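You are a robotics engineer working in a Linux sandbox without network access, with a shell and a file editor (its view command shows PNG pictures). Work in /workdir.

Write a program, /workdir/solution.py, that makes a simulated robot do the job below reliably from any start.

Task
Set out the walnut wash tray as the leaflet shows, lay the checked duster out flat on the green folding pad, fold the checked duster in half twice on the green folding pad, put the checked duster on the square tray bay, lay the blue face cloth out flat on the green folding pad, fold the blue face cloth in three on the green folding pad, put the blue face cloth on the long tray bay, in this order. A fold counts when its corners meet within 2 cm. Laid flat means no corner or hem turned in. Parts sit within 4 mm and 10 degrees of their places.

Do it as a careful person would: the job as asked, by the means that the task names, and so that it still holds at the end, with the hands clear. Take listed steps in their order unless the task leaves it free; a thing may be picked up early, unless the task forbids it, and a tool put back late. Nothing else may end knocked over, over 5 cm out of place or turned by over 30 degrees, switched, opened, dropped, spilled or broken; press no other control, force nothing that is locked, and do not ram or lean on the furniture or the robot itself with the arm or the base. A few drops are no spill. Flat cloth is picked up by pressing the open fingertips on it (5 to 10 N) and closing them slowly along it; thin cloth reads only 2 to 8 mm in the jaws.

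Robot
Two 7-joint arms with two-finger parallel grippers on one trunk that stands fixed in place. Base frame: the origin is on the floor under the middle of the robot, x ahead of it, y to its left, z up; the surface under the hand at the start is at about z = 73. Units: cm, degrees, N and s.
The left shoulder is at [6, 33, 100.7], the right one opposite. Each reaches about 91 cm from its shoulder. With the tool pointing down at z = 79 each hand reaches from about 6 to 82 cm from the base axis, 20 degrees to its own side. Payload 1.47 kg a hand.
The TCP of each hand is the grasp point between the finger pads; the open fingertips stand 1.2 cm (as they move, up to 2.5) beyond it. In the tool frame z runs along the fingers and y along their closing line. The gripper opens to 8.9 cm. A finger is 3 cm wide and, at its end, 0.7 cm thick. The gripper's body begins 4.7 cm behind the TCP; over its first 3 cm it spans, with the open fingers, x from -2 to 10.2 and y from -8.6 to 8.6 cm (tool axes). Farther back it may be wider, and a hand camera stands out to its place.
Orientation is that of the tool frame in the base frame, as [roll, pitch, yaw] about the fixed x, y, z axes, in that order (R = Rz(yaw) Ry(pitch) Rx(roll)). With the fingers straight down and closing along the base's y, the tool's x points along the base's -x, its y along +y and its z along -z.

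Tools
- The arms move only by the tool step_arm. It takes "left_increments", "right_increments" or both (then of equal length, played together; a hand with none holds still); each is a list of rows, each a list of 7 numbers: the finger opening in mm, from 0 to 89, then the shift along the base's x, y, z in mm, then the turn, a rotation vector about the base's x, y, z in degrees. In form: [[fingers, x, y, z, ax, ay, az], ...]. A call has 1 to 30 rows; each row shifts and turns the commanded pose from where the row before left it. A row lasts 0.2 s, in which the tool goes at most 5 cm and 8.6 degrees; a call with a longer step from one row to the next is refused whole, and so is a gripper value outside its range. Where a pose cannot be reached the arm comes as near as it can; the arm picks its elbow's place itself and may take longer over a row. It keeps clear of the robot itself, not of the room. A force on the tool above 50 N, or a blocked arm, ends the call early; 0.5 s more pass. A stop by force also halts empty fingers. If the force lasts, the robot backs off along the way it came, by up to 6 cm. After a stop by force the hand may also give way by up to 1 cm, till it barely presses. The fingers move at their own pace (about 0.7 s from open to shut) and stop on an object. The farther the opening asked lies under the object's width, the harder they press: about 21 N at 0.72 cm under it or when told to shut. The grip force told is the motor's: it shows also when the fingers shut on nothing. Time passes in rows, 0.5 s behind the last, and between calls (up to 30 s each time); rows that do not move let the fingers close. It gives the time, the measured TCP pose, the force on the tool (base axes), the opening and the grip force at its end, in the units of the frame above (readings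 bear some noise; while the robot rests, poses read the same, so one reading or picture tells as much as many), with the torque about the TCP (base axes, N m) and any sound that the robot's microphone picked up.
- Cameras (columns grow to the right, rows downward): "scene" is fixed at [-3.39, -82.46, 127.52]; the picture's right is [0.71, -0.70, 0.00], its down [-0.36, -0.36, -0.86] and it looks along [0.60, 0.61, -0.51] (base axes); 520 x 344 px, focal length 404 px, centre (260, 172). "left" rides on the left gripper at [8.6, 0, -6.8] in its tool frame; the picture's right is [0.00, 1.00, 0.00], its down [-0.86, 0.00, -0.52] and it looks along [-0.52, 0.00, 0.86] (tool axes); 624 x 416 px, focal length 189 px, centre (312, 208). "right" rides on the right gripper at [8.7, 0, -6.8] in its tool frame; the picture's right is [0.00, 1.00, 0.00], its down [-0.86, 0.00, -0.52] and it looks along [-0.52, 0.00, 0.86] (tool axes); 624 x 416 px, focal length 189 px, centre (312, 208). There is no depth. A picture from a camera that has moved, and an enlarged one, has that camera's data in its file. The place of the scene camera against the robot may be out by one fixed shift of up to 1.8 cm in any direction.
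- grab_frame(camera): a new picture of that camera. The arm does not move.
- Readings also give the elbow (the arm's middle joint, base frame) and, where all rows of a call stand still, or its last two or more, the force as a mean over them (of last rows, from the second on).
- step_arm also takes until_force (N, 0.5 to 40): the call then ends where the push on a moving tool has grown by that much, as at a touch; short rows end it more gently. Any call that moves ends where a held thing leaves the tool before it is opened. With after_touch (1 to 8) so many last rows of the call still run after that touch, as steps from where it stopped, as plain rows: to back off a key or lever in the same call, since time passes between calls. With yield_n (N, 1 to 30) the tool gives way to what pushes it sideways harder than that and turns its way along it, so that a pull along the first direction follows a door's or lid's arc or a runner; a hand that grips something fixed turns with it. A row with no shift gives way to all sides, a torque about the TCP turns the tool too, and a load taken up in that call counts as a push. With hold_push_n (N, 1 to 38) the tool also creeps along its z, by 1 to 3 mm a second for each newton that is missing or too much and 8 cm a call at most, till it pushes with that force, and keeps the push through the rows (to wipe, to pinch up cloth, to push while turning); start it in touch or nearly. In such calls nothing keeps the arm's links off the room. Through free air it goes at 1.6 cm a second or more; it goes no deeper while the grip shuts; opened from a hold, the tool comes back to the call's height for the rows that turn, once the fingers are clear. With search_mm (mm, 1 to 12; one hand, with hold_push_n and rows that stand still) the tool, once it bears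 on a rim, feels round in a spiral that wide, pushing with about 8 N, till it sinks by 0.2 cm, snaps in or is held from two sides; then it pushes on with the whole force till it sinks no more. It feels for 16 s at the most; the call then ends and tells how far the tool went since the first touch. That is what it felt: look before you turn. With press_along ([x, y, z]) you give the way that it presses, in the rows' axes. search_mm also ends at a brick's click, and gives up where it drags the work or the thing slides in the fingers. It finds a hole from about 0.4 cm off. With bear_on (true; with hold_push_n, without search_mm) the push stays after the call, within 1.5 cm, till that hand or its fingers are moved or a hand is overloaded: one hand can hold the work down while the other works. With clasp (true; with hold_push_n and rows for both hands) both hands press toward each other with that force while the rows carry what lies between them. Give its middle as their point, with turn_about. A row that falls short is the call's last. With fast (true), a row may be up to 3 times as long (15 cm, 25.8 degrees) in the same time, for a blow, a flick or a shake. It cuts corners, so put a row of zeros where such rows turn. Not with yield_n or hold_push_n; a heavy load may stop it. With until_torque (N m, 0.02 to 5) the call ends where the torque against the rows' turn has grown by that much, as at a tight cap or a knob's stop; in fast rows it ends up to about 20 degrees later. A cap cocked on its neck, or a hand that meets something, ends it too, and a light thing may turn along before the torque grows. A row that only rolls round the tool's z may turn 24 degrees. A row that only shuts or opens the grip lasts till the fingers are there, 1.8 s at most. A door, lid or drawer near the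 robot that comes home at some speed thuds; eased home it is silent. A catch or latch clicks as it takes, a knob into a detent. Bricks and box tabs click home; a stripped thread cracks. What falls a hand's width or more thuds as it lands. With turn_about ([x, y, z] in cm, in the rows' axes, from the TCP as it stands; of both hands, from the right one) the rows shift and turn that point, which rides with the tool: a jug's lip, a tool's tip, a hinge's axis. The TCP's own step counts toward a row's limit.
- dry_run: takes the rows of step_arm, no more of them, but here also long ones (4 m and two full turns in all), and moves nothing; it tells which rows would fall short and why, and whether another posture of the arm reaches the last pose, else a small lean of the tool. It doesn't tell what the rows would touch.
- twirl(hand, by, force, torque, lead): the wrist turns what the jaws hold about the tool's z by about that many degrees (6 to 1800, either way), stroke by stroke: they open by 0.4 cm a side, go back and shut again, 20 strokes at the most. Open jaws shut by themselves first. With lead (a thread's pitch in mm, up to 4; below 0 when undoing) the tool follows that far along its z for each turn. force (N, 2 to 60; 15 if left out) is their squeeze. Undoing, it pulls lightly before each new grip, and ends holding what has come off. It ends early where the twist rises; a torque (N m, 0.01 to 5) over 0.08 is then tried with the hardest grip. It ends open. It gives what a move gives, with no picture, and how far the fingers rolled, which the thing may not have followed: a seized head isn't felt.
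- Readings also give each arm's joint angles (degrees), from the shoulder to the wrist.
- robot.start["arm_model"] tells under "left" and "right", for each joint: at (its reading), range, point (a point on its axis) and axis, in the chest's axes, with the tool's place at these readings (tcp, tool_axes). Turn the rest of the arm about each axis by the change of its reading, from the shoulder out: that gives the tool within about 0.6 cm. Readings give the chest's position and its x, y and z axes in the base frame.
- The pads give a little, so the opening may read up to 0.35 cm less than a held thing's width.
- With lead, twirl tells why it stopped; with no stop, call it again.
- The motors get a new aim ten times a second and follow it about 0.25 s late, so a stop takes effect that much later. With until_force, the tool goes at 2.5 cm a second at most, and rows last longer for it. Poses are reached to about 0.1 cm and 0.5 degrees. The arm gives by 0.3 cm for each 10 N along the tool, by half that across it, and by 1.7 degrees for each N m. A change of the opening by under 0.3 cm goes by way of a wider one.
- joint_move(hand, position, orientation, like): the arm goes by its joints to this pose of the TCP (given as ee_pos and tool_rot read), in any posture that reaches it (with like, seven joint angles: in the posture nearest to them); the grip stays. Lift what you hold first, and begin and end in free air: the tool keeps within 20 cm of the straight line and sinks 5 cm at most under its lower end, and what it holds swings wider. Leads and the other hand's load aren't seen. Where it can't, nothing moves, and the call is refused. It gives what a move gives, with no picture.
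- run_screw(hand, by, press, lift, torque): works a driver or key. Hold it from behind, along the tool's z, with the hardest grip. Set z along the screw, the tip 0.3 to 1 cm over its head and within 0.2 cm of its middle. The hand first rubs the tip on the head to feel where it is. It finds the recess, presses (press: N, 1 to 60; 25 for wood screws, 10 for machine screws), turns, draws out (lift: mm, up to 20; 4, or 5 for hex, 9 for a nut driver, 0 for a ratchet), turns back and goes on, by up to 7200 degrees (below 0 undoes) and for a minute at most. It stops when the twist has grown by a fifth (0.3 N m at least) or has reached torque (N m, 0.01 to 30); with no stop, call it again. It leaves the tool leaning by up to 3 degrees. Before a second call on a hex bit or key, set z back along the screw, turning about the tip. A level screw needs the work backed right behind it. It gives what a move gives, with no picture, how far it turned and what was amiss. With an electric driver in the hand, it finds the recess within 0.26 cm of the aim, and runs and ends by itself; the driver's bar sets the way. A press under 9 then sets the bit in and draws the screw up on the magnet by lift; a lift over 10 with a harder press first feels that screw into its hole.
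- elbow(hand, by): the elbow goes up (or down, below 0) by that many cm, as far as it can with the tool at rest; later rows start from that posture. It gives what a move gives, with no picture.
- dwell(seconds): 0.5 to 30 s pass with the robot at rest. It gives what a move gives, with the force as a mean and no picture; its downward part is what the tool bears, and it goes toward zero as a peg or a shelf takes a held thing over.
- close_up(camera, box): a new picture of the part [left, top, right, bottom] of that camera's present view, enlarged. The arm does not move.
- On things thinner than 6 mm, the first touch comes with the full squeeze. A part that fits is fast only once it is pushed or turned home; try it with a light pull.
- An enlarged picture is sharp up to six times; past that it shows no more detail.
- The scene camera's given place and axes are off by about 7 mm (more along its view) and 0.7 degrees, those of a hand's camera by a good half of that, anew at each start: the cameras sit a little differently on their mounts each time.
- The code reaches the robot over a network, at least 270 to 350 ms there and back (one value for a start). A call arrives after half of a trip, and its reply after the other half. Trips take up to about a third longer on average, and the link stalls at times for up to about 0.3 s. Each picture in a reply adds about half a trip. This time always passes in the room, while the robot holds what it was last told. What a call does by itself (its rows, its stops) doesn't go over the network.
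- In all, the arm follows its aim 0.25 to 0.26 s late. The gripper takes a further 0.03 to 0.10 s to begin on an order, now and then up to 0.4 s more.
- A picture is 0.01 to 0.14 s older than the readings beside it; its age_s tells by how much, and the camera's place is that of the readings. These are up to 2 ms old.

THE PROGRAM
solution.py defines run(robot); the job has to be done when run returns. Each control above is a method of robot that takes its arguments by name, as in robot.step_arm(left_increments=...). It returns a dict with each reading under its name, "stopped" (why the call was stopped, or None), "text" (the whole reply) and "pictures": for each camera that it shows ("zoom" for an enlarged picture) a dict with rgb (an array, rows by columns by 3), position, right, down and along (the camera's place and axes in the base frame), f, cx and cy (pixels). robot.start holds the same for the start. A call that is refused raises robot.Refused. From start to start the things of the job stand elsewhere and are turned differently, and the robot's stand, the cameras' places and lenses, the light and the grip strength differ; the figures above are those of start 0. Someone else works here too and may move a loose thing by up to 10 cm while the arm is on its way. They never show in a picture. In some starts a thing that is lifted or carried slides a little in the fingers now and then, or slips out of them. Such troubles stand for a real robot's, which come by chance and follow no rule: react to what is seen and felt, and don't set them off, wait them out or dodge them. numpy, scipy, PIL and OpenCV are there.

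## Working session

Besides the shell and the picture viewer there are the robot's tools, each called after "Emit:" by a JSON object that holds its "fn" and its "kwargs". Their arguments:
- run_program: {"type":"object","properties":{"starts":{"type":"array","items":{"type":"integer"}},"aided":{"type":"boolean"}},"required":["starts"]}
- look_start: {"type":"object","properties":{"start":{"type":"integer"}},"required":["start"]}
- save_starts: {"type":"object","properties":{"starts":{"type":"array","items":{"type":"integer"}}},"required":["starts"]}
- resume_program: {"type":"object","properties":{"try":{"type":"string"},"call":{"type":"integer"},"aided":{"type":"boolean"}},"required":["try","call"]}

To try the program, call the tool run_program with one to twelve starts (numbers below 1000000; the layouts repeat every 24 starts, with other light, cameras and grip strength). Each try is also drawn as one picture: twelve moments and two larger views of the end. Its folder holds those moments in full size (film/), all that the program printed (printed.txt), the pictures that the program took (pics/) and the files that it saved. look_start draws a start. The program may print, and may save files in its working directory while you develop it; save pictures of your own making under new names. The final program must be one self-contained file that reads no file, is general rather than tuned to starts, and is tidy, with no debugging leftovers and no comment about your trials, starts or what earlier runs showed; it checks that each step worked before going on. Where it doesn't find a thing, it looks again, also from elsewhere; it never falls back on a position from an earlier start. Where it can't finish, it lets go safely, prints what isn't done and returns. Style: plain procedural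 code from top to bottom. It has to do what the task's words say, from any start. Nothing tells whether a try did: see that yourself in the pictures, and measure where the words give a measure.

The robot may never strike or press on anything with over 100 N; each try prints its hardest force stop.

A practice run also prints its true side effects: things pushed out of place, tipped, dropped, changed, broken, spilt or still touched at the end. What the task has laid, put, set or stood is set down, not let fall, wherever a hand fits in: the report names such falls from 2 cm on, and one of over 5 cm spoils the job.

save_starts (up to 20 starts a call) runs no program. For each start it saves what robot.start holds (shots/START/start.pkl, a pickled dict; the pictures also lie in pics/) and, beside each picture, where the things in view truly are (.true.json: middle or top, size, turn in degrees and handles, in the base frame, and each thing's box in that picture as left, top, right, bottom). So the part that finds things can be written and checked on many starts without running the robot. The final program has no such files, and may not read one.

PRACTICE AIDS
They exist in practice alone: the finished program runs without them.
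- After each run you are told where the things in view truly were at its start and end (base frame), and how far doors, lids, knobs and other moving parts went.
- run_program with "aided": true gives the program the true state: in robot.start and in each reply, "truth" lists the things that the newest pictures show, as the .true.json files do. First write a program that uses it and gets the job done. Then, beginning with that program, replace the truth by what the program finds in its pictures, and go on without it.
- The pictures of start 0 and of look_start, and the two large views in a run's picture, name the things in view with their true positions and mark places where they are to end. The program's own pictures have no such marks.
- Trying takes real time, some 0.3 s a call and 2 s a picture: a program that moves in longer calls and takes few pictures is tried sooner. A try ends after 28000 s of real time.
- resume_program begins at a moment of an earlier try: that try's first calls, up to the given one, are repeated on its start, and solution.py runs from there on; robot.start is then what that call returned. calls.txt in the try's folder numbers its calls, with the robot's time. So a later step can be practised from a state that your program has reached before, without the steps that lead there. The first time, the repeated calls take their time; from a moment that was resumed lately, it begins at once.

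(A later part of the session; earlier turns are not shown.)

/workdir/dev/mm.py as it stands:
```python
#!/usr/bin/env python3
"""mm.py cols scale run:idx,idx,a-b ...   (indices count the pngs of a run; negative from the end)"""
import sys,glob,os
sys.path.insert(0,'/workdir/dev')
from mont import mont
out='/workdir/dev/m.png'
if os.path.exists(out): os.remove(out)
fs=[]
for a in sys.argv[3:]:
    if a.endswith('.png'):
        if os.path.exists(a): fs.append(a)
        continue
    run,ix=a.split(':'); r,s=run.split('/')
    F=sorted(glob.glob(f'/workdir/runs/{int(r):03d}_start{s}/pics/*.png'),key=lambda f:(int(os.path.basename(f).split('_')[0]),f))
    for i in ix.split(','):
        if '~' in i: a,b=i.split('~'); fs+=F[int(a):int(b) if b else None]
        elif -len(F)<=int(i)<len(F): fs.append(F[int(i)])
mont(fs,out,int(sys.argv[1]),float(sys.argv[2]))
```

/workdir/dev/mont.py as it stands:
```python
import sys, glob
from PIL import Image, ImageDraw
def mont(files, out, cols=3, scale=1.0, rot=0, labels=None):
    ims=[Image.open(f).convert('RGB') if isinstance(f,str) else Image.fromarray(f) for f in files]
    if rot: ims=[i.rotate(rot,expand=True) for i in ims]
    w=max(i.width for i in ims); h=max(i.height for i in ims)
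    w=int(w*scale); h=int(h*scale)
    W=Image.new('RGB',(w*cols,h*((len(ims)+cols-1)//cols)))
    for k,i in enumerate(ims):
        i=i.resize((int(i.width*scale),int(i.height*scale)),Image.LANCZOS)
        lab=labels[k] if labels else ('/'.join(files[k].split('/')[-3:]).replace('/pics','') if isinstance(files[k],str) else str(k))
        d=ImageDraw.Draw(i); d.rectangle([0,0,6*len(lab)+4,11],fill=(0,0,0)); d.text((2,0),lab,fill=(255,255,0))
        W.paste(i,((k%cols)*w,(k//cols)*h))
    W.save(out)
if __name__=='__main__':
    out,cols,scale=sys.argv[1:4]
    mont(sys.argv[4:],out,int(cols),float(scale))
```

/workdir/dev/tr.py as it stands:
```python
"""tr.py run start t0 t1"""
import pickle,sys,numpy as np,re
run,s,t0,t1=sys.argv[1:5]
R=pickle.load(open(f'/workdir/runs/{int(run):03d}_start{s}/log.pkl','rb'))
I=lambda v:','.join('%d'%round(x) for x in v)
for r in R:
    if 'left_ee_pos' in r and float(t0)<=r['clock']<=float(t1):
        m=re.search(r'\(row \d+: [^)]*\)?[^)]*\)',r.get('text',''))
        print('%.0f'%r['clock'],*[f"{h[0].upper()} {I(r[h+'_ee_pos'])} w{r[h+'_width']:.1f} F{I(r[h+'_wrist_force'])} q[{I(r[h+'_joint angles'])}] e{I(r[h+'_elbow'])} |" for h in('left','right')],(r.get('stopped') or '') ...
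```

```bash
cd /workdir && for s in 22 5 3; do echo "=== $s"; cat runs/022_start$s/log.txt | cut -c1-260; done
```

```text
=== 22
26s #7 mount [-0.33, -0.12, -0.7, 0.38, -0.1, -0.19, -0.57, 50.47, 3.53, 0.2, 73.21] [151, 108, 122] 0.01
42s #10 mount [-0.06, -0.23, -0.57, -0.13, 0.05, -0.1, -0.46, 50.43, 3.62, 0.1, 73.22] [152, 107, 121] 0.01
52s #11 tray [50.43, -32.39, 0.19] 415 0.76
54s #12 tray [50.47, -32.34, 0.15] 227 0.66
54s #12 [ready] rt=53 L[39.81, 36.77, 104.21] w8.88 R[52.83, -25.46, 87.37] w8.86
54s #12 BLUE
64s #12 tidied left [-88.8, 49.6, 109.7, 119.3, -58.5, 68.9, 38.4] [-1.8, -8.5, 0.7, 124.1, 0.6, 44.4, -1.5]
67s #12 tidied right [-103.5, 48.5, 131.7, 127.6, -34.1, 89.4, 130.0] [5.2, -26.8, 0.8, 130.2, 0.3, 76.5, 95.6]
67s #13 LOOK area 145 sides [16.7, 13.4, 4.3, 22.8] gaps [5.9, 0.1, 0.7, 0.3] mid [10.7, 29.8] K [(19, 33, 115, 1.9), (12, 38, 94, 0.4), (4, 31, 138, 5.3), (2, 26, 114, 3.6), (4, 23, 93, 0.6), (12, 21, 97, 1.2)]
67s #13 TRUE [[1.9, 26.3, 0.9], [11.9, 22.2, 3.1], [18.7, 33.5, 1.3], [12.3, 38.5, -0.2]] top 5.8
67s #13 HEAP
81s #13 [pinched] rt=97 L[64.24, 37.56, 75.68] w0.67 R[40.02, -29.32, 104.16] w8.86
97s #16 tip [45.37, -2.25, 103.29] len 19.82
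102s #16 [took] rt=189 L[41.66, 3.84, 121.78] w0.35 R[45.41, -2.81, 104.14] w0.02
110s #19 tip [45.64, -2.46, 103.27] len 19.96
115s #19 [took] rt=233 L[41.66, 3.85, 121.78] w0.35 R[45.47, -1.58, 104.4] w0.27
130s #22 tip [38.02, 3.82, 95.89] len 26.03
136s #22 [took] rt=299 L[38.03, 4.39, 96.71] w0.11 R[41.95, 3.59, 121.59] w0.27
145s #22 TROUBLE the cloth is not in the jaws
156s #23 LOOK area 200 sides [11.1, 15.1, 19.9, 25.7] gaps [1.1, 2.1, 0.6, 7.0] mid [-9.7, -18.7] K [(-3, -12, 109, 2.0), (-9, -7, 83, 1.0), (-13, -7, 118, 1.9), (-6, -30, 101, 1.7), (0, -14, 58, 3.2)]
156s #23 TRUE [[-12.0, -24.9, 3.1], [-6.4, -29.5, 0.8], [-0.8, -13.7, 0.3], [-12.3, -6.7, 1.1]] top 5.1
162s #24 LOOK area 191 sides [11.7, 15.9, 18.8, 23.3] gaps [1.2, 2.6, 0.4, 6.0] mid [-9.5, -18.1] K [(-3, -11, 107, 2.0), (-9, -7, 95, 1.0), (-13, -6, 104, 1.7), (-6, -30, 93, 1.1), (0, -14, 58, 3.6)]
162s #24 TRUE [[-12.0, -24.9, 3.1], [-6.4, -29.5, 0.8], [-0.8, -13.7, 0.3], [-12.3, -6.7, 1.1]] top 5.1
162s #24 HEAP
176s #24 [pinched] rt=397 L[39.8, 36.61, 103.84] w8.9 R[39.91, -12.63, 76.13] w0.61
194s #27 tip [41.94, 10.95, 96.73] len 25.92
200s #27 [took] rt=471 L[41.93, 11.19, 97.51] w0.23 R[42.28, 3.71, 121.63] w0.31
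214s #30 tip [37.8, 0.55, 94.38] len 28.13
219s #30 [took] rt=517 L[42.19, 3.83, 121.99] w0.23 R[37.58, 0.18, 95.33] w0.16
230s #31 apex [(2, -5, 156, 6.2, 23), (6, 1, 101, 1.1, 22), (-14, 14, 70, 2.3, 2), (-13, -17, 59, 2.8, 30)]
243s #31 [pinched] rt=593 L[38.38, 17.1, 76.61] w0.23 R[53.83, 4.49, 76.61] w0.53
250s #31 [taut] rt=616 L[41.88, 14.53, 107.58] w0.23 R[41.97, -7.16, 107.69] w0.26
267s #32 LOOK area 411 sides [13.6, 25.9, 20.8, 22.7] gaps [0.1, 1.0, 0.9, 0.3] mid [3.5, -4.8] K [(14, 11, 34, 5.5), (-8, 1, 111, 1.4), (-9, -13, 88, 1.5), (17, -13, 79, 1.9)]
267s #32 TRUE [[-7.4, 1.0, 2.3], [-8.2, -12.2, 0.7], [16.4, -11.6, 2.0], [13.9, 10.6, 0.1]] top 4.1
267s #32 hem (6.0, [[-9.0, -13.0], [17.0, -13.0]])
267s #32 VRELAY
278s #32 [pinched] rt=674 L[43.53, -6.55, 76.47] w0.64 R[65.25, -6.0, 77.61] w1.14
284s #32 span 21.61
286s #32 [taut] rt=695 L[42.05, 15.21, 103.84] w0.18 R[41.9, -7.87, 103.85] w1.14
302s #33 LOOK area 596 sides [24.8, 26.0, 24.1, 23.0] gaps [0.3, 0.6, 0.7, 0.5] mid [4.1, -1.0] K [(14, 13, 73, 1.9), (-8, 11, 89, 0.8), (-8, -13, 87, 0.6), (17, -13, 82, 1.4)]
302s #33 TRUE [[-7.4, 10.8, 2.7], [-7.7, -13.4, 0.8], [15.6, -11.6, 3.5], [14.1, 12.6, 0.1]] top 3.5
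302s #33 SMOOTH d
308s #33 TROUBLE stopped in row 6 (left hand): the force on the tool passed its limit at 50 N (the readings are from after the stop); the commanded pose is now the measured one
319s #34 LOOK area 606 sides [25.2, 25.6, 24.5, 23.5] gaps [0.4, 0.4, 0.6, 0.1] mid [3.8, -1.0] K [(15, 12, 72, 2.0), (-9, 12, 87, 1.1), (-8, -13, 87, 0.6), (17, -13, 82, 1.4)]
319s #34 TRUE [[-8.1, 10.9, 2.8], [-7.8, -13.3, 1.1], [15.5, -11.6, 3.5], [14.5, 12.1, 0.1]] top 3.5
319s #34 SMOOTH d
325s #34 TROUBLE stopped in row 6 (right hand): the force on the tool passed its limit at 50 N (the readings are from after the stop); the commanded pose is now the measured one
337s #35 LOOK area 604 sides [25.2, 25.0, 24.7, 23.7] gaps [0.4, 0.4, 0.4, 0.1] mid [3.7, -1.0] K [(15, 12, 77, 1.6), (-9, 11, 88, 1.1), (-8, -13, 87, 0.7), (17, -13, 89, 0.6)]
337s #35 TRUE [[-8.1, 10.9, 2.8], [-7.8, -13.3, 1.1], [15.5, -12.0, 3.1], [14.6, 12.1, 0.2]] top 3.1
337s #35 hem (2.9, [[-9.0, 11.0], [-8.0, -13.0]])
337s #35 RELAY
343s #35 TROUBLE stopped in row 6 (left hand): the force on the tool passed its limit at 50 N (the readings are from after the stop); the commanded pose is now the measured one
354s #36 LOOK area 604 sides [25.2, 25.1, 24.7, 23.6] gaps [0.3, 0.4, 0.4, 0.1] mid [3.7, -1.0] K [(15, 12, 78, 1.4), (-9, 12, 83, 1.1), (-8, -13, 88, 0.6), (17, -13, 88, 0.6)]
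354s #36 TRUE [[-8.1, 10.9, 3.0], [-7.8, -13.3, 1.1], [15.5, -11.9, 3.1], [14.6, 12.1, 0.2]] top 3.1
354s #36 hem (2.6, [[-9.0, 12.0], [-8.0, -13.0]])
354s #36 VRELAY
363s #36 [pinched] rt=845 L[44.78, 13.48, 77.57] w0.18 R[45.67, -7.78, 76.5] w0.21
367s #36 span 21.54
369s #36 [taut] rt=861 L[41.98, 15.23, 103.87] w0.16 R[41.93, -7.92, 103.85] w0.21
385s #37 LOOK area 619 sides [26.2, 25.1, 25.1, 23.6] gaps [0.3, 1.3, 0.1, 0.0] mid [4.2, -0.2] K [(15, 12, 91, 0.5), (-9, 13, 77, 1.4), (-7, -12, 106, 2.1), (18, -13, 71, 1.7)]
385s #37 TRUE [[-8.4, 11.9, 2.7], [-7.1, -11.2, 2.1], [16.5, -12.0, 3.2], [15.4, 12.1, 0.2]] top 3.2
385s #37 FOLD
392s #37 TROUBLE stopped in row 14 (right hand): the force on the tool passed its limit at 50 N (the readings are from after the stop); the commanded pose is now the measured one (7), pose(0.7))|    ~~~~^^^^^^^^^^^^^^^^^^^^^^^^^^|  File "solution.py", line 230
403s #37 BLUE
407s #38 LOOK area 612 sides [26.2, 25.5, 24.7, 23.3] gaps [0.6, 1.4, 0.5, 0.1] mid [4.3, -0.1] K [(15, 12, 91, 0.5), (-8, 12, 87, 0.6), (-7, -12, 102, 1.8), (18, -12, 75, 1.3)]
407s #38 TRUE [[-7.6, 11.3, 4.1], [-7.0, -11.2, 2.1], [17.0, -11.3, 2.9], [15.4, 12.2, 0.2]] top 4.1
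407s #38 hem (3.6, [[18.0, -12.0], [15.0, 12.0]])
407s #38 VRELAY
413s #38 TROUBLE stopped in row 6 (right hand): the force on the tool passed its limit at 50 N (the readings are from after the stop); the commanded pose is now the measured one
428s #39 LOOK area 613 sides [26.3, 25.6, 24.5, 23.2] gaps [0.5, 1.5, 0.3, 0.1] mid [4.4, -0.1] K [(15, 12, 91, 0.5), (-8, 12, 87, 0.5), (-7, -12, 106, 2.2), (18, -12, 78, 1.2)]
428s #39 TRUE [[-7.6, 11.3, 4.1], [-6.9, -11.3, 2.0], [17.2, -11.2, 2.7], [15.4, 12.2, 0.2]] top 4.1
428s #39 hem (3.6, [[18.0, -12.0], [15.0, 12.0]])
428s #39 RELAY
438s #39 [pinched] rt=970 L[63.2, 13.69, 76.11] w0.59 R[66.09, -7.34, 76.35] w2.85
442s #39 span 20.84
444s #39 [taut] rt=992 L[41.81, 15.07, 103.99] w0.22 R[42.1, -7.71, 103.79] w2.82
462s #40 LOOK area 625 sides [26.0, 25.8, 25.3, 23.4] gaps [0.0, 1.4, 1.1, 0.4] mid [4.0, 0.5] K [(16, 12, 117, 3.3), (15, 13, 119, 3.3), (-9, 14, 76, 2.0), (-8, -11, 114, 3.2), (-8, -11, 134, 5.1), (16, -12, 111, 1.7)]
462s #40 TRUE [[-8.3, 13.6, 1.9], [-7.6, -10.5, 0.7], [16.0, -11.9, 1.2], [15.1, 11.9, 0.1]] top 2.6
462s #40 SMOOTH d
468s #40 TROUBLE stopped in row 6 (right hand): the force on the tool passed its limit at 50 N (the readings are from after the stop); the commanded pose is now the measured one
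481s #41 LOOK area 617 sides [26.1, 25.3, 22.7, 25.6] gaps [1.5, 1.1, 0.4, 0.3] mid [4.1, 0.5] K [(16, 11, 123, 3.5), (15, 13, 124, 3.5), (-9, 14, 66, 2.9), (-8, -11, 125, 4.2), (16, -12, 107, 1.5)]
481s #41 TRUE [[-8.0, 13.6, 1.9], [-7.5, -10.4, 0.7], [16.0, -11.9, 1.4], [15.1, 11.9, 0.1]] top 2.6
481s #41 SMOOTH d
496s #42 LOOK area 625 sides [25.7, 25.1, 23.6, 26.1] gaps [1.4, 1.6, 0.4, 0.1] mid [3.8, 0.7] K [(16, 11, 117, 3.2), (15, 13, 119, 3.3), (-9, 14, 74, 2.3), (-8, -11, 128, 4.3), (16, -12, 118, 2.6)]
496s #42 TRUE [[-7.8, -10.3, 0.7], [15.2, -11.7, 0.4], [14.6, 12.6, 0.8], [-8.3, 13.9, 1.9]] top 2.5
496s #42 SMOOTH d
502s #42 TROUBLE stopped in row 6 (right hand): the force on the tool passed its limit at 50 N (the readings are from after the stop); the commanded pose is now the measured one
514s #43 LOOK area 606 sides [25.8, 25.3, 22.3, 25.6] gaps [1.6, 1.7, 0.5, 0.0] mid [4.1, 0.7] K [(16, 11, 117, 3.3), (15, 13, 120, 3.2), (-8, 14, 59, 2.9), (-7, -11, 129, 4.0)]
514s #43 TRUE [[-7.4, -10.2, 0.7], [15.2, -11.7, 0.4], [14.6, 12.6, 0.8], [-7.6, 13.6, 1.7]] top 2.6
514s #43 hem (9.4, [[-8.0, 14.0], [-7.0, -11.0]])
514s #43 VRELAY
524s #43 [pinched] rt=1163 L[44.96, 16.29, 77.68] w0.01 R[45.28, -5.75, 76.45] w2.71
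524s #43 MISS ['left']
542s #43 [pinched] rt=1261 L[44.98, 16.02, 76.56] w2.34 R[45.54, -5.85, 76.49] w2.64
546s #43 span 21.52
551s #43 [taut] rt=1296 L[42.04, 18.39, 104.01] w0.0 R[42.06, -10.94, 103.87] w0.37
555s #43 TROUBLE a corner slipped
576s #44 LOOK area 234 sides [8.3, 26.0, 13.3, 20.6] gaps [1.0, 0.5, 3.0, 2.6] mid [-2.0, 2.6] K [(0, 9, 148, 5.9), (-12, 6, 129, 2.9), (-15, -4, 97, 1.7), (-11, -5, 100, 1.7), (-6, -6, 53, 3.3), (9, -2, 116, 2.2)]
576s #44 TRUE [[-11.7, 6.0, 1.7], [-14.1, -3.8, 2.4], [8.5, -1.6, 3.3], [6.8, 5.8, 2.3]] top 6.4
576s #44 HEAP
586s #44 [pinched] rt=1382 L[56.58, 4.65, 77.79] w0.23 R[39.96, -29.32, 104.06] w8.87
604s #47 tip [41.47, -3.46, 96.38] len 26.19
610s #47 [took] rt=1466 L[41.22, 3.85, 121.52] w0.23 R[41.62, -3.94, 97.18] w0.19
624s #50 tip [35.09, 3.95, 95.38] len 28.21
629s #50 [took] rt=1519 L[35.36, 4.44, 96.19] w0.88 R[41.77, 3.76, 122.78] w0.19
639s #51 apex [(3, -4, 91, 0.5, 23), (4, 3, 85, 0.9, 19), (-14, 15, 60, 2.0, 2), (-16, -16, 45, 6.8, 30)]
652s #51 [pinched] rt=1605 L[38.43, 17.11, 76.65] w0.85 R[51.38, 6.44, 76.56] w0.54
660s #51 [taut] rt=1631 L[41.98, 13.51, 107.83] w0.9 R[41.97, -6.47, 107.74] w0.23
676s #52 LOOK area 609 sides [24.9, 25.9, 23.4, 25.4] gaps [0.5, 0.6, 1.3, 0.8] mid [3.6, -0.1] K [(15, 11, 116, 3.4), (14, 12, 117, 4.0), (-9, 13, 82, 1.1), (-9, -12, 83, 1.7), (16, -11, 122, 2.8)]
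676s #52 TRUE [[-8.8, 12.2, 1.3], [-8.4, -11.7, 1.1], [16.0, -11.4, 0.8], [15.2, 10.2, 0.8]] top 2.6
676s #52 FOLD
687s #52 [pinched] rt=1713 L[43.25, 8.04, 76.52] w0.25 R[64.77, 6.58, 76.57] w2.57
690s #54 far hem [17.0, 17.9]
711s #55 LOOK area 409 sides [13.7, 25.7, 19.4, 24.5] gaps [0.1, 0.2, 0.8, 1.9] mid [3.5, -17.5] K [(-9, -9, 72, 2.2), (-9, -25, 92, 0.8), (17, -26, 89, 0.8)]
711s #55 TRUE [[-8.7, -8.7, 2.0], [-8.5, -23.9, 1.5], [16.0, -24.6, 2.3], [12.7, -8.1, 0.1]] top 4.8
717s #56 LOOK area 411 sides [14.7, 25.5, 18.6, 24.5] gaps [0.1, 0.4, 0.9, 1.7] mid [3.2, -16.8] K [(-10, -8, 73, 1.8), (-9, -24, 96, 1.0), (17, -25, 95, 0.9)]
717s #56 TRUE [[-8.7, -8.7, 2.0], [-8.5, -23.9, 1.5], [16.0, -24.6, 2.3], [12.7, -8.1, 0.1]] top 4.8
717s #56 SLING (4.2, 1.7, False)
717s #56 short of the bay 0.0 [7.08, -31.98] 1.7 0.0
729s #56 [pinched] rt=1878 L[44.81, -11.81, 76.53] w0.84 R[62.75, -11.4, 77.72] w0.24
733s #59 [lifted] rt=1902 L[45.92, -11.56, 90.5] w0.23 R[61.21, -11.44, 90.24] w0.24
756s #60 LOOK area 203 sides [20.4, 9.2, 22.3, 8.9] gaps [0.6, 0.2, 0.5, 0.1] mid [-0.1, -44.1] K [(11, -37, 101, 2.2), (8, -37, 120, 3.4), (-10, -37, 84, 1.4), (-12, -50, 73, 1.7), (9, -50, 94, 0.5), (11, -40, 145, 7.7)]
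756s #60 TRUE [[-10.4, -37.9, 1.8], [-11.7, -49.7, 0.1], [9.4, -50.3, 0.4], [10.1, -38.1, 2.8]] top 4.3
756s #61 [end] rt=1960 L[40.11, 36.63, 103.96] w8.9 R[42.73, -41.41, 96.5] w8.86
=== 5
24s #7 mount [-0.23, -0.37, 0.49, -0.11, -0.09, -0.08, -0.12, 40.51, -1.45, -0.08, 73.18] [157, 109, 127] 0.01
41s #10 mount [0.07, -0.2, -0.73, 0.18, -0.27, 0.32, -0.88, 40.65, -1.44, -0.08, 73.17] [158, 111, 127] 0.01
51s #11 tray [40.68, -37.42, 0.0] 405 0.74
54s #12 tray [40.64, -37.4, -0.02] 230 0.63
54s #12 [ready] rt=56 L[35.57, 31.51, 104.0] w8.87 R[43.21, -30.4, 87.3] w8.89
54s #12 BLUE
64s #12 tidied left [-117.2, 40.8, 135.2, 137.8, -41.2, 59.8, 38.8] [6.5, -27.5, 0.9, 140.4, -3.2, 47.7, 9.5]
64s #13 LOOK area 175 sides [11.0, 15.1, 11.1, 18.2] gaps [2.0, 0.7, 0.5, 0.7] mid [11.0, 37.5] K [(11, 47, 96, 1.1), (4, 38, 148, 6.1), (3, 37, 159, 6.3), (3, 32, 147, 7.8), (4, 31, 151, 6.0), (11, 30, 113, 2.0), (20, 40, 94, 0.6)]
64s #13 TRUE [[2.2, 33.5, -0.2], [11.4, 29.9, 0.6], [20.7, 40.0, -0.2], [10.5, 47.6, -0.2]] top 6.6
64s #13 HEAP
77s #13 [pinched] rt=100 L[57.18, 38.64, 75.81] w0.68 R[35.68, -34.64, 104.11] w8.89
93s #16 tip [32.35, -6.92, 94.65] len 27.78
98s #16 [took] rt=164 L[37.36, -1.57, 121.46] w0.23 R[32.27, -7.4, 95.64] w0.18
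113s #19 tip [38.39, 3.24, 96.32] len 26.16
118s #19 [took] rt=225 L[38.34, 3.55, 97.26] w0.15 R[37.58, -1.62, 122.02] w0.18
134s #22 tip [32.75, -6.75, 95.04] len 27.95
139s #22 [took] rt=291 L[37.57, -1.29, 122.01] w0.15 R[32.75, -7.26, 95.81] w0.18
149s #23 apex [(-1, -12, 124, 2.4, 26), (6, -4, 90, 0.4, 22), (5, 3, 96, 1.1, 16), (-9, -15, 89, 1.6, 28)]
154s #23 tidied right [-66.6, -17.7, 97.8, 119.2, 20.4, 60.1, 77.6] [34.6, 3.0, 1.8, 120.0, 0.0, 57.2, 93.0]
160s #23 [pinched] rt=354 L[33.15, 11.96, 76.58] w0.15 R[43.97, -4.94, 75.94] w1.1
167s #23 [taut] rt=377 L[37.75, 10.18, 107.73] w0.15 R[37.6, -13.12, 107.5] w1.09
183s #24 LOOK area 532 sides [23.2, 25.2, 24.6, 21.1] gaps [2.8, 1.2, 3.2, 0.2] mid [4.4, -1.0] K [(16, 13, 62, 3.7), (-3, 10, 153, 6.7), (-8, -11, 104, 1.1), (12, -13, 134, 2.8)]
183s #24 TRUE [[-2.8, 10.0, 0.1], [-7.9, -11.0, 0.1], [14.7, -11.1, 0.1], [15.6, 12.2, 0.5]] top 2.5
183s #24 hem (9.8, [[-8.0, -11.0], [12.0, -13.0]])
183s #24 VRELAY
188s #24 tidied left [20.3, 12.7, 43.4, 113.1, -21.8, 53.9, 68.9] [63.7, 9.3, -2.8, 113.7, -10.6, 51.4, 61.0]
196s #24 [pinched] rt=431 L[34.63, -9.95, 76.02] w0.26 R[51.27, -11.54, 76.03] w0.27
202s #24 span 16.25
203s #24 [taut] rt=450 L[37.51, 7.28, 104.05] w0.26 R[37.53, -10.1, 104.09] w0.27
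219s #25 LOOK area 564 sides [24.5, 24.1, 23.6, 23.0] gaps [0.2, 1.0, 0.1, 0.3] mid [5.4, -2.2] K [(18, 9, 94, 1.1), (-5, 10, 95, 0.7), (-7, -14, 84, 0.7), (16, -14, 121, 4.7)]
219s #25 TRUE [[-5.6, 9.8, 0.1], [-7.2, -14.0, 0.5], [15.0, -13.1, 2.3], [17.2, 9.6, 0.2]] top 3.3
219s #25 SMOOTH d
236s #26 LOOK area 593 sides [25.0, 24.6, 24.1, 24.0] gaps [0.2, 1.5, 0.0, 0.1] mid [-0.9, -0.2] K [(11, 12, 94, 1.2), (-13, 12, 94, 0.7), (-14, -12, 82, 0.9), (10, -12, 118, 3.7), (12, -8, 151, 5.0)]
236s #26 TRUE [[-13.2, 11.9, 0.1], [-14.0, -12.1, 0.7], [9.0, -11.6, 2.3], [10.9, 11.6, 0.3]] top 3.2
236s #26 hem (3.4, [[-13.0, 12.0], [-14.0, -12.0]])
236s #26 RELAY
246s #26 [pinched] rt=522 L[30.78, 8.61, 75.92] w0.25 R[29.94, -11.78, 75.97] w0.76
250s #26 span 20.59
252s #26 [taut] rt=537 L[37.63, 9.09, 103.62] w0.28 R[37.58, -11.98, 103.54] w0.29
268s #27 LOOK area 593 sides [23.9, 25.3, 24.8, 23.7] gaps [0.1, 0.0, 0.7, 0.1] mid [-1.2, 0.3] K [(11, 13, 89, 1.1), (-13, 12, 79, 1.6), (-14, -12, 90, 1.1), (11, -12, 107, 3.5)]
268s #27 TRUE [[-13.5, 11.6, 0.1], [-13.6, -11.6, 1.5], [10.4, -10.5, 2.8], [9.9, 12.7, 1.8]] top 2.8
268s #27 SMOOTH d
274s #27 tidied left [67.3, 9.2, -40.1, 115.0, 6.6, 58.1, 113.8] [29.1, 7.1, 0.0, 114.9, -0.2, 58.0, 118.8]
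286s #28 LOOK area 627 sides [24.5, 25.6, 24.8, 25.3] gaps [0.4, 0.1, 0.4, 0.1] mid [1.5, 0.1] K [(14, 13, 86, 1.0), (-11, 12, 94, 0.8), (-11, -12, 94, 1.2), (15, -12, 96, 0.7)]
286s #28 TRUE [[-11.4, 11.9, 0.1], [-11.1, -12.3, 0.9], [14.3, -11.6, 1.1], [13.4, 12.5, 1.7]] top 1.7
286s #28 FOLD
305s #28 [pinched] rt=631 L[53.3, -5.7, 75.95] w0.57 R[31.5, -5.5, 75.97] w0.53
306s #30 far hem [13.4, 13.4]
328s #31 LOOK area 200 sides [25.6, 8.0, 26.6, 7.5] gaps [0.6, 0.6, 0.8, 0.5] mid [1.5, 5.8] K [(-12, 9, 87, 0.7), (-12, 2, 92, 1.5), (15, 2, 96, 1.9), (15, 9, 95, 2.1)]
328s #31 TRUE [[-11.5, 9.0, 0.1], [-11.4, 2.6, 1.6], [14.3, 2.2, 0.3], [14.2, 9.6, 0.2]] top 3.1
328s #31 SLING (4.2, 1.7, True)
328s #31 short of the bay 0.0 [6.99, -42.0] -1.7 0.0
341s #31 [pinched] rt=732 L[32.98, 2.81, 75.97] w1.25 R[51.94, 2.9, 76.22] w0.8
345s #34 [lifted] rt=759 L[33.84, 2.81, 90.55] w0.96 R[50.42, 2.97, 90.04] w0.37
363s #34 BLUE
369s #35 LOOK area 199 sides [24.4, 8.4, 25.7, 7.7] gaps [0.2, 0.7, 0.7, 0.4] mid [1.0, 6.0] K [(-12, 9, 80, 1.1), (-11, 2, 99, 0.8), (13, 2, 107, 2.3), (14, 10, 82, 1.2)]
369s #35 TRUE [[-11.7, 8.3, 0.1], [-10.9, 2.0, 1.6], [11.6, 1.8, 2.3], [13.3, 9.1, 1.9]] top 3.3
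369s #35 HEAP
384s #35 [pinched] rt=843 L[31.93, 5.1, 76.08] w0.66 R[35.5, -34.47, 104.04] w8.85
401s #38 tip [39.44, 1.61, 95.34] len 26.82
406s #38 [took] rt=906 L[37.64, -1.31, 121.93] w0.52 R[39.44, 1.02, 96.19] w0.15
422s #41 tip [35.5, 4.75, 93.47] len 29.39
428s #41 [took] rt=965 L[35.49, 5.21, 94.31] w0.19 R[37.7, -1.47, 122.04] w0.15
439s #42 apex [(8, -2, 140, 5.2, 22), (8, 3, 134, 4.9, 20), (-10, 15, 58, 4.0, 3), (-9, -15, 59, 4.2, 29)]
449s #42 [pinched] rt=1033 L[33.04, 12.66, 76.64] w0.19 R[48.03, -0.01, 75.99] w0.16
457s #43 apex [(-5, -15, 102, 2.2, 30), (9, 2, 92, 0.7, 21), (-10, 15, 51, 4.6, 3), (-8, -14, 70, 2.9, 28)]
468s #43 [pinched] rt=1089 L[33.04, 12.66, 76.64] w0.19 R[45.83, 0.14, 76.03] w1.01
474s #43 [taut] rt=1110 L[37.65, 8.5, 107.8] w0.19 R[37.64, -11.34, 107.7] w0.37
493s #44 LOOK area 499 sides [22.6, 25.3, 20.5, 21.5] gaps [1.7, 1.1, 0.8, 0.0] mid [4.5, -2.6] K [(18, -11, 102, 2.3), (16, 0, 160, 5.7), (14, 10, 72, 3.0), (-4, 10, 98, 1.1), (-7, -14, 95, 0.8)]
493s #44 TRUE [[-3.9, 9.4, 0.1], [-6.8, -14.2, 0.9], [17.8, -11.5, 0.7], [14.8, 9.9, 1.1]] top 3.0
493s #44 hem (5.5, [[-4.0, 10.0], [-7.0, -14.0]])
493s #44 VRELAY
502s #44 [pinched] rt=1172 L[39.58, 5.53, 75.92] w0.33 R[37.16, -14.22, 76.06] w0.51
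506s #44 span 20.02
508s #44 [taut] rt=1194 L[37.68, 9.4, 103.84] w0.33 R[37.69, -12.2, 103.91] w0.23
524s #45 LOOK area 610 sides [25.6, 24.5, 25.0, 24.0] gaps [0.4, 0.5, 0.5, 0.0] mid [3.6, 0.7] K [(17, 12, 88, 1.3), (-8, 14, 87, 0.5), (-10, -10, 104, 2.0), (15, -12, 97, 0.9)]
524s #45 TRUE [[-9.9, -10.2, 0.4], [15.4, -12.2, 0.1], [15.6, 11.9, 0.5], [-8.3, 13.6, 0.1]] top 1.9
524s #45 SMOOTH d
540s #46 LOOK area 620 sides [25.8, 24.6, 25.0, 24.3] gaps [0.3, 0.4, 0.8, 0.1] mid [-0.7, 0.3] K [(12, 12, 89, 1.4), (-14, 13, 83, 1.0), (-14, -12, 93, 0.8), (12, -12, 95, 0.9)]
540s #46 TRUE [[-13.6, 12.5, 0.1], [-13.7, -11.9, 0.1], [12.0, -11.9, 0.1], [10.3, 12.4, 0.6]] top 2.0
540s #46 SMOOTH d
555s #47 LOOK area 626 sides [25.6, 24.8, 25.5, 24.2] gaps [0.2, 0.3, 0.4, 0.1] mid [1.8, 0.1] K [(15, 12, 89, 1.4), (-11, 12, 87, 0.5), (-11, -12, 94, 0.7), (14, -12, 95, 0.7)]
555s #47 TRUE [[-11.1, 12.4, 0.1], [-11.2, -12.0, 0.1], [14.5, -12.3, 0.1], [13.2, 12.4, 0.3]] top 1.8
555s #47 FOLD
573s #47 [pinched] rt=1328 L[53.42, -5.67, 75.93] w0.55 R[31.68, -5.38, 75.92] w0.21
574s #49 far hem [13.2, 13.1]
597s #50 LOOK area 219 sides [7.5, 26.6, 9.2, 26.1] gaps [0.1, 0.4, 0.7, 0.3] mid [2.1, 6.2] K [(15, 12, 91, 0.5), (-11, 9, 86, 0.8), (-11, 2, 89, 0.7), (15, 3, 104, 1.9)]
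597s #50 TRUE [[-11.1, 9.2, 0.1], [-11.0, 1.6, 0.2], [14.9, 2.7, 0.1], [14.4, 11.4, 0.8]] top 3.3
597s #50 SLING (3.2, 1.7, False)
597s #50 short of the bay 0.0 [6.99, -40.0] -1.7 0.0
608s #50 TROUBLE stopped in row 13 (right hand): the force on the tool passed its limit at 52 N (the readings are from after the stop); the commanded pose is now the measured one sh_n=push)|         ^^^^^^^^^^^^^^^^^^^^^^^^^^^^^^|  File "solution.py", line 230
623s #50 [end] rt=1454 L[35.78, 31.5, 103.96] w8.85 R[35.7, -34.55, 103.92] w8.87
=== 3
23s #7 mount [0.29, -0.47, 0.16, 0.33, 0.35, 0.01, -0.61, 45.47, -6.44, 0.11, 73.18] [136, 88, 111] 0.01
39s #10 mount [0.02, -0.08, 0.3, -0.03, -0.49, 0.03, -0.71, 45.61, -6.39, -0.15, 73.21] [136, 88, 104] 0.02
49s #11 tray [45.63, -42.42, -0.04] 396 1.33
52s #12 tray [45.63, -42.38, -0.09] 214 0.66
52s #12 [ready] rt=51 L[40.08, 26.42, 104.06] w8.87 R[48.27, -35.62, 87.03] w8.83
52s #12 BLUE
61s #12 tidied left [-88.9, 41.9, 117.9, 126.7, -52.4, 65.3, 49.5] [11.2, -15.3, 1.9, 130.4, -5.9, 45.8, 16.5]
61s #13 LOOK area 135 sides [11.3, 20.5, 10.6, 10.5] gaps [1.7, 1.1, 2.2, 0.2] mid [12.1, 34.1] K [(15, 43, 105, 3.7), (6, 32, 107, 2.1), (9, 26, 130, 3.2), (16, 25, 97, 2.4), (19, 41, 111, 2.3)]
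61s #13 TRUE [[5.6, 31.5, 0.5], [15.2, 25.7, 3.3], [18.4, 40.2, 2.1], [14.1, 43.5, -0.2]] top 5.1
61s #13 HEAP
73s #13 [pinched] rt=85 L[60.87, 32.85, 75.76] w0.95 R[39.71, -39.31, 103.87] w8.83
88s #16 tip [39.74, -12.89, 100.46] len 21.85
94s #16 [took] rt=171 L[41.37, -6.84, 121.41] w0.4 R[39.97, -13.39, 101.31] w0.0
102s #19 tip [40.05, -12.82, 100.65] len 21.65
107s #19 [took] rt=218 L[41.38, -6.83, 121.41] w0.4 R[39.93, -11.9, 101.86] w0.16
122s #22 tip [40.92, -0.36, 94.97] len 28.39
127s #22 [took] rt=286 L[41.14, 0.03, 96.01] w0.2 R[42.06, -6.52, 122.68] w0.16
137s #23 apex [(-13, -16, 106, 2.9, 30), (5, -1, 83, 1.9, 23), (-13, 14, 89, 1.2, 1), (-15, 10, 148, 5.6, 5), (-17, -16, 72, 2.9, 30)]
142s #23 tidied right [-30.4, 15.3, 67.2, 115.6, -17.0, 59.4, 107.5] [31.7, 6.3, 0.8, 116.3, -0.9, 57.3, 95.6]
149s #23 [pinched] rt=359 L[33.64, 7.3, 76.54] w0.2 R[47.43, -6.61, 75.92] w0.23
156s #23 [taut] rt=378 L[41.91, 4.55, 107.84] w0.2 R[42.08, -17.42, 107.73] w0.23
173s #24 LOOK area 501 sides [23.7, 24.7, 23.0, 18.1] gaps [0.4, 0.6, 0.5, 0.6] mid [2.9, -1.2] K [(15, 12, 56, 3.7), (-6, 12, 81, 1.9), (-9, -9, 97, 1.1), (15, -14, 81, 1.0)]
173s #24 TRUE [[-8.1, -9.3, 0.4], [13.9, -13.3, 1.6], [14.7, 11.3, 0.1], [-5.7, 11.4, 0.7]] top 3.0
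173s #24 hem (5.4, [[15.0, -14.0], [15.0, 12.0]])
173s #24 VRELAY
182s #24 [pinched] rt=434 L[57.97, 2.54, 75.93] w0.2 R[57.39, -18.3, 75.93] w0.43
187s #24 span 21.08
189s #24 [taut] rt=450 L[42.07, 4.16, 103.89] w0.2 R[41.98, -17.07, 103.81] w0.22
205s #25 LOOK area 551 sides [21.5, 24.9, 25.7, 22.6] gaps [0.5, 1.1, 1.5, 2.0] mid [-3.3, 0.3] K [(6, 14, 116, 2.5), (-12, 14, 66, 3.2), (-15, -11, 99, 1.1), (7, -12, 120, 2.8), (9, -10, 129, 3.6)]
205s #25 TRUE [[-11.3, 12.4, 1.9], [-14.5, -11.2, 0.1], [6.9, -11.1, 1.4], [6.7, 12.1, 0.8]] top 2.3
205s #25 SMOOTH d
223s #26 LOOK area 562 sides [24.3, 25.4, 23.0, 22.3] gaps [0.8, 1.3, 0.5, 0.5] mid [2.7, -0.6] K [(14, 12, 93, 0.8), (-6, 13, 64, 3.4), (-9, -12, 94, 0.7), (13, -13, 122, 2.8), (14, -11, 129, 3.2)]
223s #26 TRUE [[-5.9, 12.2, 2.1], [-8.9, -12.0, 0.1], [14.2, -11.2, 0.7], [14.2, 12.2, 0.1]] top 2.1
223s #26 hem (5.6, [[13.0, -13.0], [14.0, 12.0]])
223s #26 RELAY
232s #26 [pinched] rt=523 L[57.05, 4.38, 75.94] w0.24 R[55.48, -17.36, 75.95] w0.22
237s #26 span 21.93
238s #26 [taut] rt=541 L[41.97, 4.85, 103.97] w0.24 R[42.1, -17.52, 104.04] w0.22
255s #27 LOOK area 569 sides [25.9, 22.8, 25.3, 22.0] gaps [0.0, 1.1, 1.4, 0.0] mid [4.1, -1.0] K [(15, 13, 84, 0.7), (-9, 11, 61, 3.5), (-5, -15, 101, 1.1), (14, -13, 110, 1.8)]
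255s #27 TRUE [[-8.5, 10.2, 1.5], [-5.0, -14.6, 1.6], [14.0, -12.5, 1.5], [13.9, 12.1, 1.6]] top 1.8
255s #27 SMOOTH d
273s #28 LOOK area 617 sides [26.0, 24.6, 25.5, 23.3] gaps [0.0, 0.8, 1.4, 0.1] mid [-2.3, -0.0] K [(10, 13, 89, 0.6), (-16, 13, 62, 3.4), (-14, -13, 95, 1.1), (8, -13, 127, 2.9), (10, -11, 132, 3.3)]
273s #28 TRUE [[-14.7, 12.2, 1.4], [-13.4, -12.8, 1.6], [8.1, -12.9, 0.1], [9.7, 12.6, 0.1]] top 1.6
273s #28 FOLD
286s #28 [pinched] rt=619 L[53.67, -10.63, 75.98] w0.24 R[33.02, -10.67, 75.94] w0.25
288s #30 far hem [12.5, 14.1]
306s #31 LOOK area 234 sides [26.4, 10.4, 26.0, 7.8] gaps [0.4, 2.1, 0.4, 0.3] mid [-2.8, 4.3] K [(11, 8, 92, 0.4), (-15, 10, 100, 1.3), (-16, 2, 98, 1.2), (7, -2, 134, 3.5), (10, 1, 133, 4.2)]
306s #31 TRUE [[-14.9, 2.0, 3.4], [9.8, 0.5, 1.7], [10.7, 7.6, 0.1], [-14.4, 9.5, 1.1]] top 3.4
306s #31 SLING (4.2, 1.7, True)
306s #31 short of the bay 2.4 [12.11, -56.02] -0.6 0.0
318s #31 [pinched] rt=692 L[33.34, -1.97, 76.25] w0.67 R[52.28, -5.02, 75.96] w0.66
322s #34 [lifted] rt=717 L[34.45, -1.61, 90.57] w0.18 R[50.72, -5.16, 90.28] w0.36
334s #34 early row 11 (row 11: the arm would meet the other arm; short by 0.4 cm and 0.0 degrees)
340s #34 BLUE
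345s #35 LOOK area 210 sides [22.9, 9.6, 25.4, 8.4] gaps [0.9, 0.8, 1.0, 0.7] mid [-3.0, 4.0] K [(10, 6, 92, 1.0), (-15, 9, 93, 0.9), (6, -2, 128, 2.8), (8, -1, 131, 3.3)]
345s #35 TRUE [[-13.8, 1.6, 2.2], [7.7, -0.7, 0.7], [9.8, 6.5, 0.9], [-14.3, 8.4, 0.4]] top 4.2
345s #35 HEAP
353s #35 [pinched] rt=788 L[52.1, -2.26, 76.13] w0.51 R[40.37, -39.51, 103.66] w8.87
370s #38 tip [42.85, -13.27, 101.37] len 21.44
375s #38 [took] rt=865 L[42.1, -6.52, 121.69] w0.49 R[42.77, -13.61, 102.03] w0.2
390s #41 tip [40.6, -3.72, 98.02] len 24.02
394s #41 [took] rt=919 L[40.73, -3.47, 99.13] w0.2 R[41.96, -5.82, 121.91] w0.2
409s #44 tip [47.1, -12.33, 94.85] len 27.97
414s #44 [took] rt=976 L[42.47, -6.33, 121.77] w0.2 R[47.08, -12.95, 95.7] w0.25
424s #45 apex [(-14, -12, 108, 5.2, 25), (-1, 3, 143, 7.3, 15), (-13, 15, 63, 2.0, 2), (-15, 10, 146, 5.9, 4), (-15, -12, 90, 2.8, 25)]
434s #45 [pinched] rt=1042 L[33.13, 6.78, 76.92] w0.2 R[33.02, -16.23, 76.09] w0.77
443s #45 [taut] rt=1083 L[42.12, 8.47, 107.74] w0.2 R[41.77, -21.48, 107.7] w0.4
451s #46 apex [(-11, -13, 151, 5.5, 29), (2, -4, 95, 0.8, 24), (0, 2, 145, 6.4, 18), (-13, 16, 50, 2.8, 1), (-16, -13, 59, 5.4, 29)]
466s #46 [pinched] rt=1181 L[33.66, 9.1, 76.74] w0.2 R[44.74, -9.81, 76.04] w0.82
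472s #46 [taut] rt=1208 L[41.94, 4.69, 107.7] w0.2 R[41.94, -17.62, 107.4] w0.2
488s #47 LOOK area 268 sides [16.1, 31.0, 16.1, 31.0] gaps [1.3, 9.7, 11.3, 0.2] mid [9.5, -5.6] K [(16, -9, 120, 4.1), (14, 11, 51, 2.8), (-6, -13, 49, 4.7), (14, -13, 99, 2.1)]
488s #47 TRUE [[-5.3, -12.7, 1.0], [11.0, -12.7, 0.2], [13.8, 11.0, 0.8], [13.8, 11.0, 0.8]] top 3.0
488s #47 HEAP
498s #47 [pinched] rt=1260 L[58.17, 0.94, 75.83] w1.23 R[40.38, -39.35, 103.94] w8.84
513s #50 tip [37.21, -7.15, 97.77] len 24.01
522s #50 [took] rt=1345 L[42.3, -6.26, 121.22] w0.34 R[37.44, -7.83, 98.66] w0.17
537s #53 tip [47.64, -1.99, 95.79] len 27.72
542s #53 [took] rt=1414 L[47.7, -1.64, 96.87] w0.18 R[41.26, -5.78, 122.51] w0.17
552s #54 apex [(1, -4, 91, 1.1, 22), (3, 4, 89, 0.6, 18), (-14, 13, 75, 2.2, 2), (-12, -16, 37, 5.5, 30)]
558s #54 tidied right [-12.5, 10.5, 51.5, 115.3, -9.6, 58.3, 73.6] [37.2, 6.6, -0.8, 115.5, 0.2, 57.6, 66.4]
565s #54 [pinched] rt=1489 L[33.49, 6.76, 76.77] w0.18 R[45.84, -3.57, 75.95] w0.22
573s #54 [taut] rt=1516 L[41.8, 4.17, 107.93] w0.18 R[42.02, -17.13, 108.06] w0.22
588s #55 LOOK area 337 sides [22.7, 22.0, 21.2, 10.0] gaps [0.8, 1.4, 0.2, 0.5] mid [3.7, -1.5] K [(13, 11, 65, 2.7), (-5, 6, 111, 1.8), (-7, -5, 108, 3.2), (14, -13, 80, 1.3), (15, 7, 128, 4.0)]
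588s #55 TRUE [[-6.9, -4.2, 0.1], [13.9, -12.0, 1.2], [12.9, 10.2, 0.3], [-5.0, 5.9, 1.6]] top 3.5
588s #55 hem (7.9, [[14.0, -13.0], [13.0, 11.0]])
588s #55 VRELAY
599s #55 [pinched] rt=1580 L[56.46, -0.84, 76.0] w0.71 R[57.03, -16.94, 75.98] w0.23
603s #55 span 15.93
604s #55 [taut] rt=1610 L[41.98, 1.75, 103.79] w0.71 R[41.77, -14.75, 103.78] w0.23
622s #56 LOOK area 316 sides [20.2, 22.7, 10.9, 19.0] gaps [0.2, 0.6, 0.6, 0.2] mid [-5.3, 2.1] K [(3, 10, 108, 2.0), (-13, 12, 87, 2.8), (-16, 11, 117, 4.4), (-15, -9, 81, 2.0), (6, -2, 98, 1.5)]
622s #56 TRUE [[-13.6, 11.8, 0.1], [-15.6, -8.5, 0.1], [6.1, -1.0, 0.5], [2.7, 9.0, 1.1]] top 2.3
622s #56 HEAP
632s #56 [pinched] rt=1692 L[32.98, -12.19, 76.1] w0.88 R[40.17, -39.26, 103.71] w8.9
648s #59 tip [41.96, -9.77, 89.31] len 32.38
653s #59 [took] rt=1750 L[42.4, -6.84, 121.56] w0.28 R[41.86, -10.0, 90.27] w0.2
668s #62 tip [46.63, 1.91, 95.31] len 28.18
673s #62 [took] rt=1807 L[46.34, 2.34, 96.05] w0.26 R[42.55, -6.33, 121.93] w0.2
683s #63 apex [(-13, -17, 80, 3.2, 30), (4, 0, 100, 1.8, 21), (-13, 13, 102, 1.9, 1), (-15, 10, 147, 4.4, 4), (-15, -15, 84, 3.3, 29)]
692s #63 [pinched] rt=1867 L[33.48, 7.26, 76.92] w0.26 R[47.17, -6.41, 76.42] w0.58
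700s #63 [taut] rt=1891 L[41.78, 4.02, 107.87] w0.28 R[41.9, -16.81, 107.84] w0.35
717s #64 LOOK area 285 sides [19.6, 4.8, 20.8, 34.8] gaps [2.2, 0.3, 1.7, 0.1] mid [6.5, -6.2] K [(16, 13, 20, 9.2), (-9, -14, 36, 6.4), (14, -13, 108, 3.0), (15, -11, 119, 4.3)]
717s #64 TRUE [[-8.3, -11.8, 1.5], [-8.0, -13.2, 0.9], [14.6, -10.5, 1.2], [14.7, 10.5, 0.1]] top 3.1
717s #64 FOLD
733s #64 [pinched] rt=1962 L[55.2, -12.24, 76.04] w0.6 R[36.71, -18.5, 75.8] w0.16
735s #66 TROUBLE the far hem is not seen loth_end(h, cloth, middle + SIDE[h] * (span / 2 - 2) * way, ahead) for h in HANDS}|              ~~~~~~~~~^^^^^^^^^^^^^^^^^^^^^^^^^^^^^^^^^^^^^^^^^^^^^^^^^^^^^^^^^^|  File "solution.py", line 1621, in cloth_end|    rais
746s #66 [end] rt=1989 L[39.75, 26.53, 103.88] w8.89 R[40.24, -39.46, 103.99] w8.9
```

```bash
cd /workdir && python3 dev/mm.py 4 0.6 22/22:18,19,20,21,22,23,24,30,31,32,33,34 && python3 dev/tr.py 22 22 125 200 | cut -c1-230
```

```text
125 L 42,26,98 w8.9 F0,0,0 q[0,-2,-24,137,59,91,40] e10,35,130 | R 42,4,122 w0.3 F0,0,0 q[27,-8,5,96,31,74,119] e7,-32,131 |  
127 L 35,19,102 w8.9 F0,1,-1 q[2,-26,-17,153,60,84,53] e-2,34,130 | R 42,4,122 w0.3 F1,-1,0 q[27,-8,5,96,31,74,119] e7,-32,131 |  
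130 L 49,19,102 w8.9 F0,-1,0 q[6,2,-17,126,68,87,51] e12,34,130 | R 42,4,122 w0.3 F0,0,0 q[27,-8,5,96,31,74,119] e7,-32,131 |  
136 L 38,4,97 w0.1 F0,1,0 q[17,-12,-2,150,87,65,45] e5,33,131 | R 42,4,122 w0.3 F1,0,0 q[27,-8,5,96,31,74,119] e7,-32,131 |  
139 L 42,4,122 w0.0 F0,-1,0 q[12,-14,10,100,35,81,110] e4,32,131 | R 42,-16,115 w0.3 F0,1,1 q[18,-23,-10,117,31,81,95] e0,-36,130 | stopped in row 9 (left hand): the held t 
141 L 42,4,122 w0.0 F-1,0,0 q[12,-14,10,100,35,81,110] e4,32,131 | R 42,-22,117 w7.0 F0,0,0 q[15,-23,-16,112,29,89,90] e0,-36,130 |  
145 L 42,4,122 w0.0 F0,-1,-1 q[11,-14,11,100,35,82,110] e4,32,130 | R 42,-22,117 w7.0 F0,0,0 q[15,-23,-16,112,29,90,90] e0,-36,130 |  
147 L 42,4,122 w8.9 F0,0,-1 q[11,-15,10,100,36,81,110] e4,33,130 | R 42,-22,117 w8.9 F0,0,-1 q[15,-23,-16,112,29,90,90] e0,-36,130 |  
148 L 42,4,122 w8.9 F0,0,0 q[11,-15,10,100,35,82,110] e4,33,130 | R 42,-22,117 w8.9 F0,1,0 q[15,-23,-16,112,29,90,90] e0,-36,130 |  
151 L 40,36,104 w8.9 F0,-1,0 q[-4,-26,-1,130,0,77,84] e-2,33,129 | R 42,-22,117 w8.9 F1,0,0 q[15,-23,-16,112,29,89,90] e0,-36,129 |  
152 L 40,36,104 w8.9 F0,-1,0 q[-4,-26,-1,130,0,77,84] e-2,33,129 | R 40,-29,104 w8.9 F0,0,0 q[9,-27,-2,130,-1,77,97] e-2,-35,129 |  
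156 L 43,4,102 w8.9 F0,0,-1 q[22,-13,20,126,-11,52,48] e4,32,130 | R 40,-29,104 w8.9 F0,1,0 q[9,-27,-2,130,-1,76,98] e-2,-35,129 |  
162 L 40,37,104 w8.9 F0,1,1 q[-4,-27,-1,131,-1,76,85] e-3,32,129 | R 34,-15,102 w8.9 F0,0,0 q[36,-42,3,149,-12,58,44] e-7,-42,126 |  
164 L 40,37,104 w8.9 F0,0,0 q[-4,-27,-1,131,-1,76,85] e-3,33,129 | R 40,-13,93 w4.5 F0,0,0 q[37,-12,-6,136,-1,55,32] e6,-34,130 |  
166 L 40,37,104 w8.9 F0,0,0 q[-4,-27,-1,131,-1,76,85] e-3,33,129 | R 40,-13,76 w4.5 F0,0,1 q[36,10,-5,144,1,26,30] e15,-27,128 |  
176 L 40,37,104 w8.9 F-1,0,0 q[-4,-27,-1,131,-1,76,85] e-3,32,129 | R 40,-13,76 w0.6 F-1,0,6 q[36,10,-4,145,2,25,29] e15,-27,129 |  
181 L 40,37,104 w8.9 F0,0,1 q[-4,-27,-1,131,-1,76,85] e-3,33,129 | R 42,4,122 w0.3 F1,0,-4 q[29,-7,4,94,30,74,120] e7,-32,131 |  
185 L 40,37,104 w8.9 F0,0,1 q[-4,-27,-1,131,-1,76,85] e-3,32,129 | R 42,4,122 w0.3 F0,1,0 q[32,-7,1,94,30,74,119] e7,-32,130 |  
188 L 42,26,98 w8.9 F0,0,1 q[2,-2,-26,136,59,91,41] e10,35,130 | R 42,4,122 w0.3 F0,1,0 q[32,-7,1,94,30,74,119] e7,-32,130 |  
191 L 35,19,103 w8.9 F-1,0,0 q[4,-28,-18,152,59,84,55] e-3,35,129 | R 42,4,122 w0.3 F-1,-1,-1 q[32,-7,1,94,30,74,119] e7,-32,130 |  
194 L 49,19,103 w8.9 F0,0,0 q[8,2,-19,125,68,87,52] e12,34,130 | R 42,4,122 w0.3 F0,0,0 q[32,-7,1,94,30,74,119] e7,-32,130 |  
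200 L 42,11,98 w0.2 F0,0,1 q[13,-8,-12,144,76,73,46] e7,34,130 | R 42,4,122 w0.3 F-1,0,0 q[32,-7,1,94,30,74,119] e7,-32,130 |  
```

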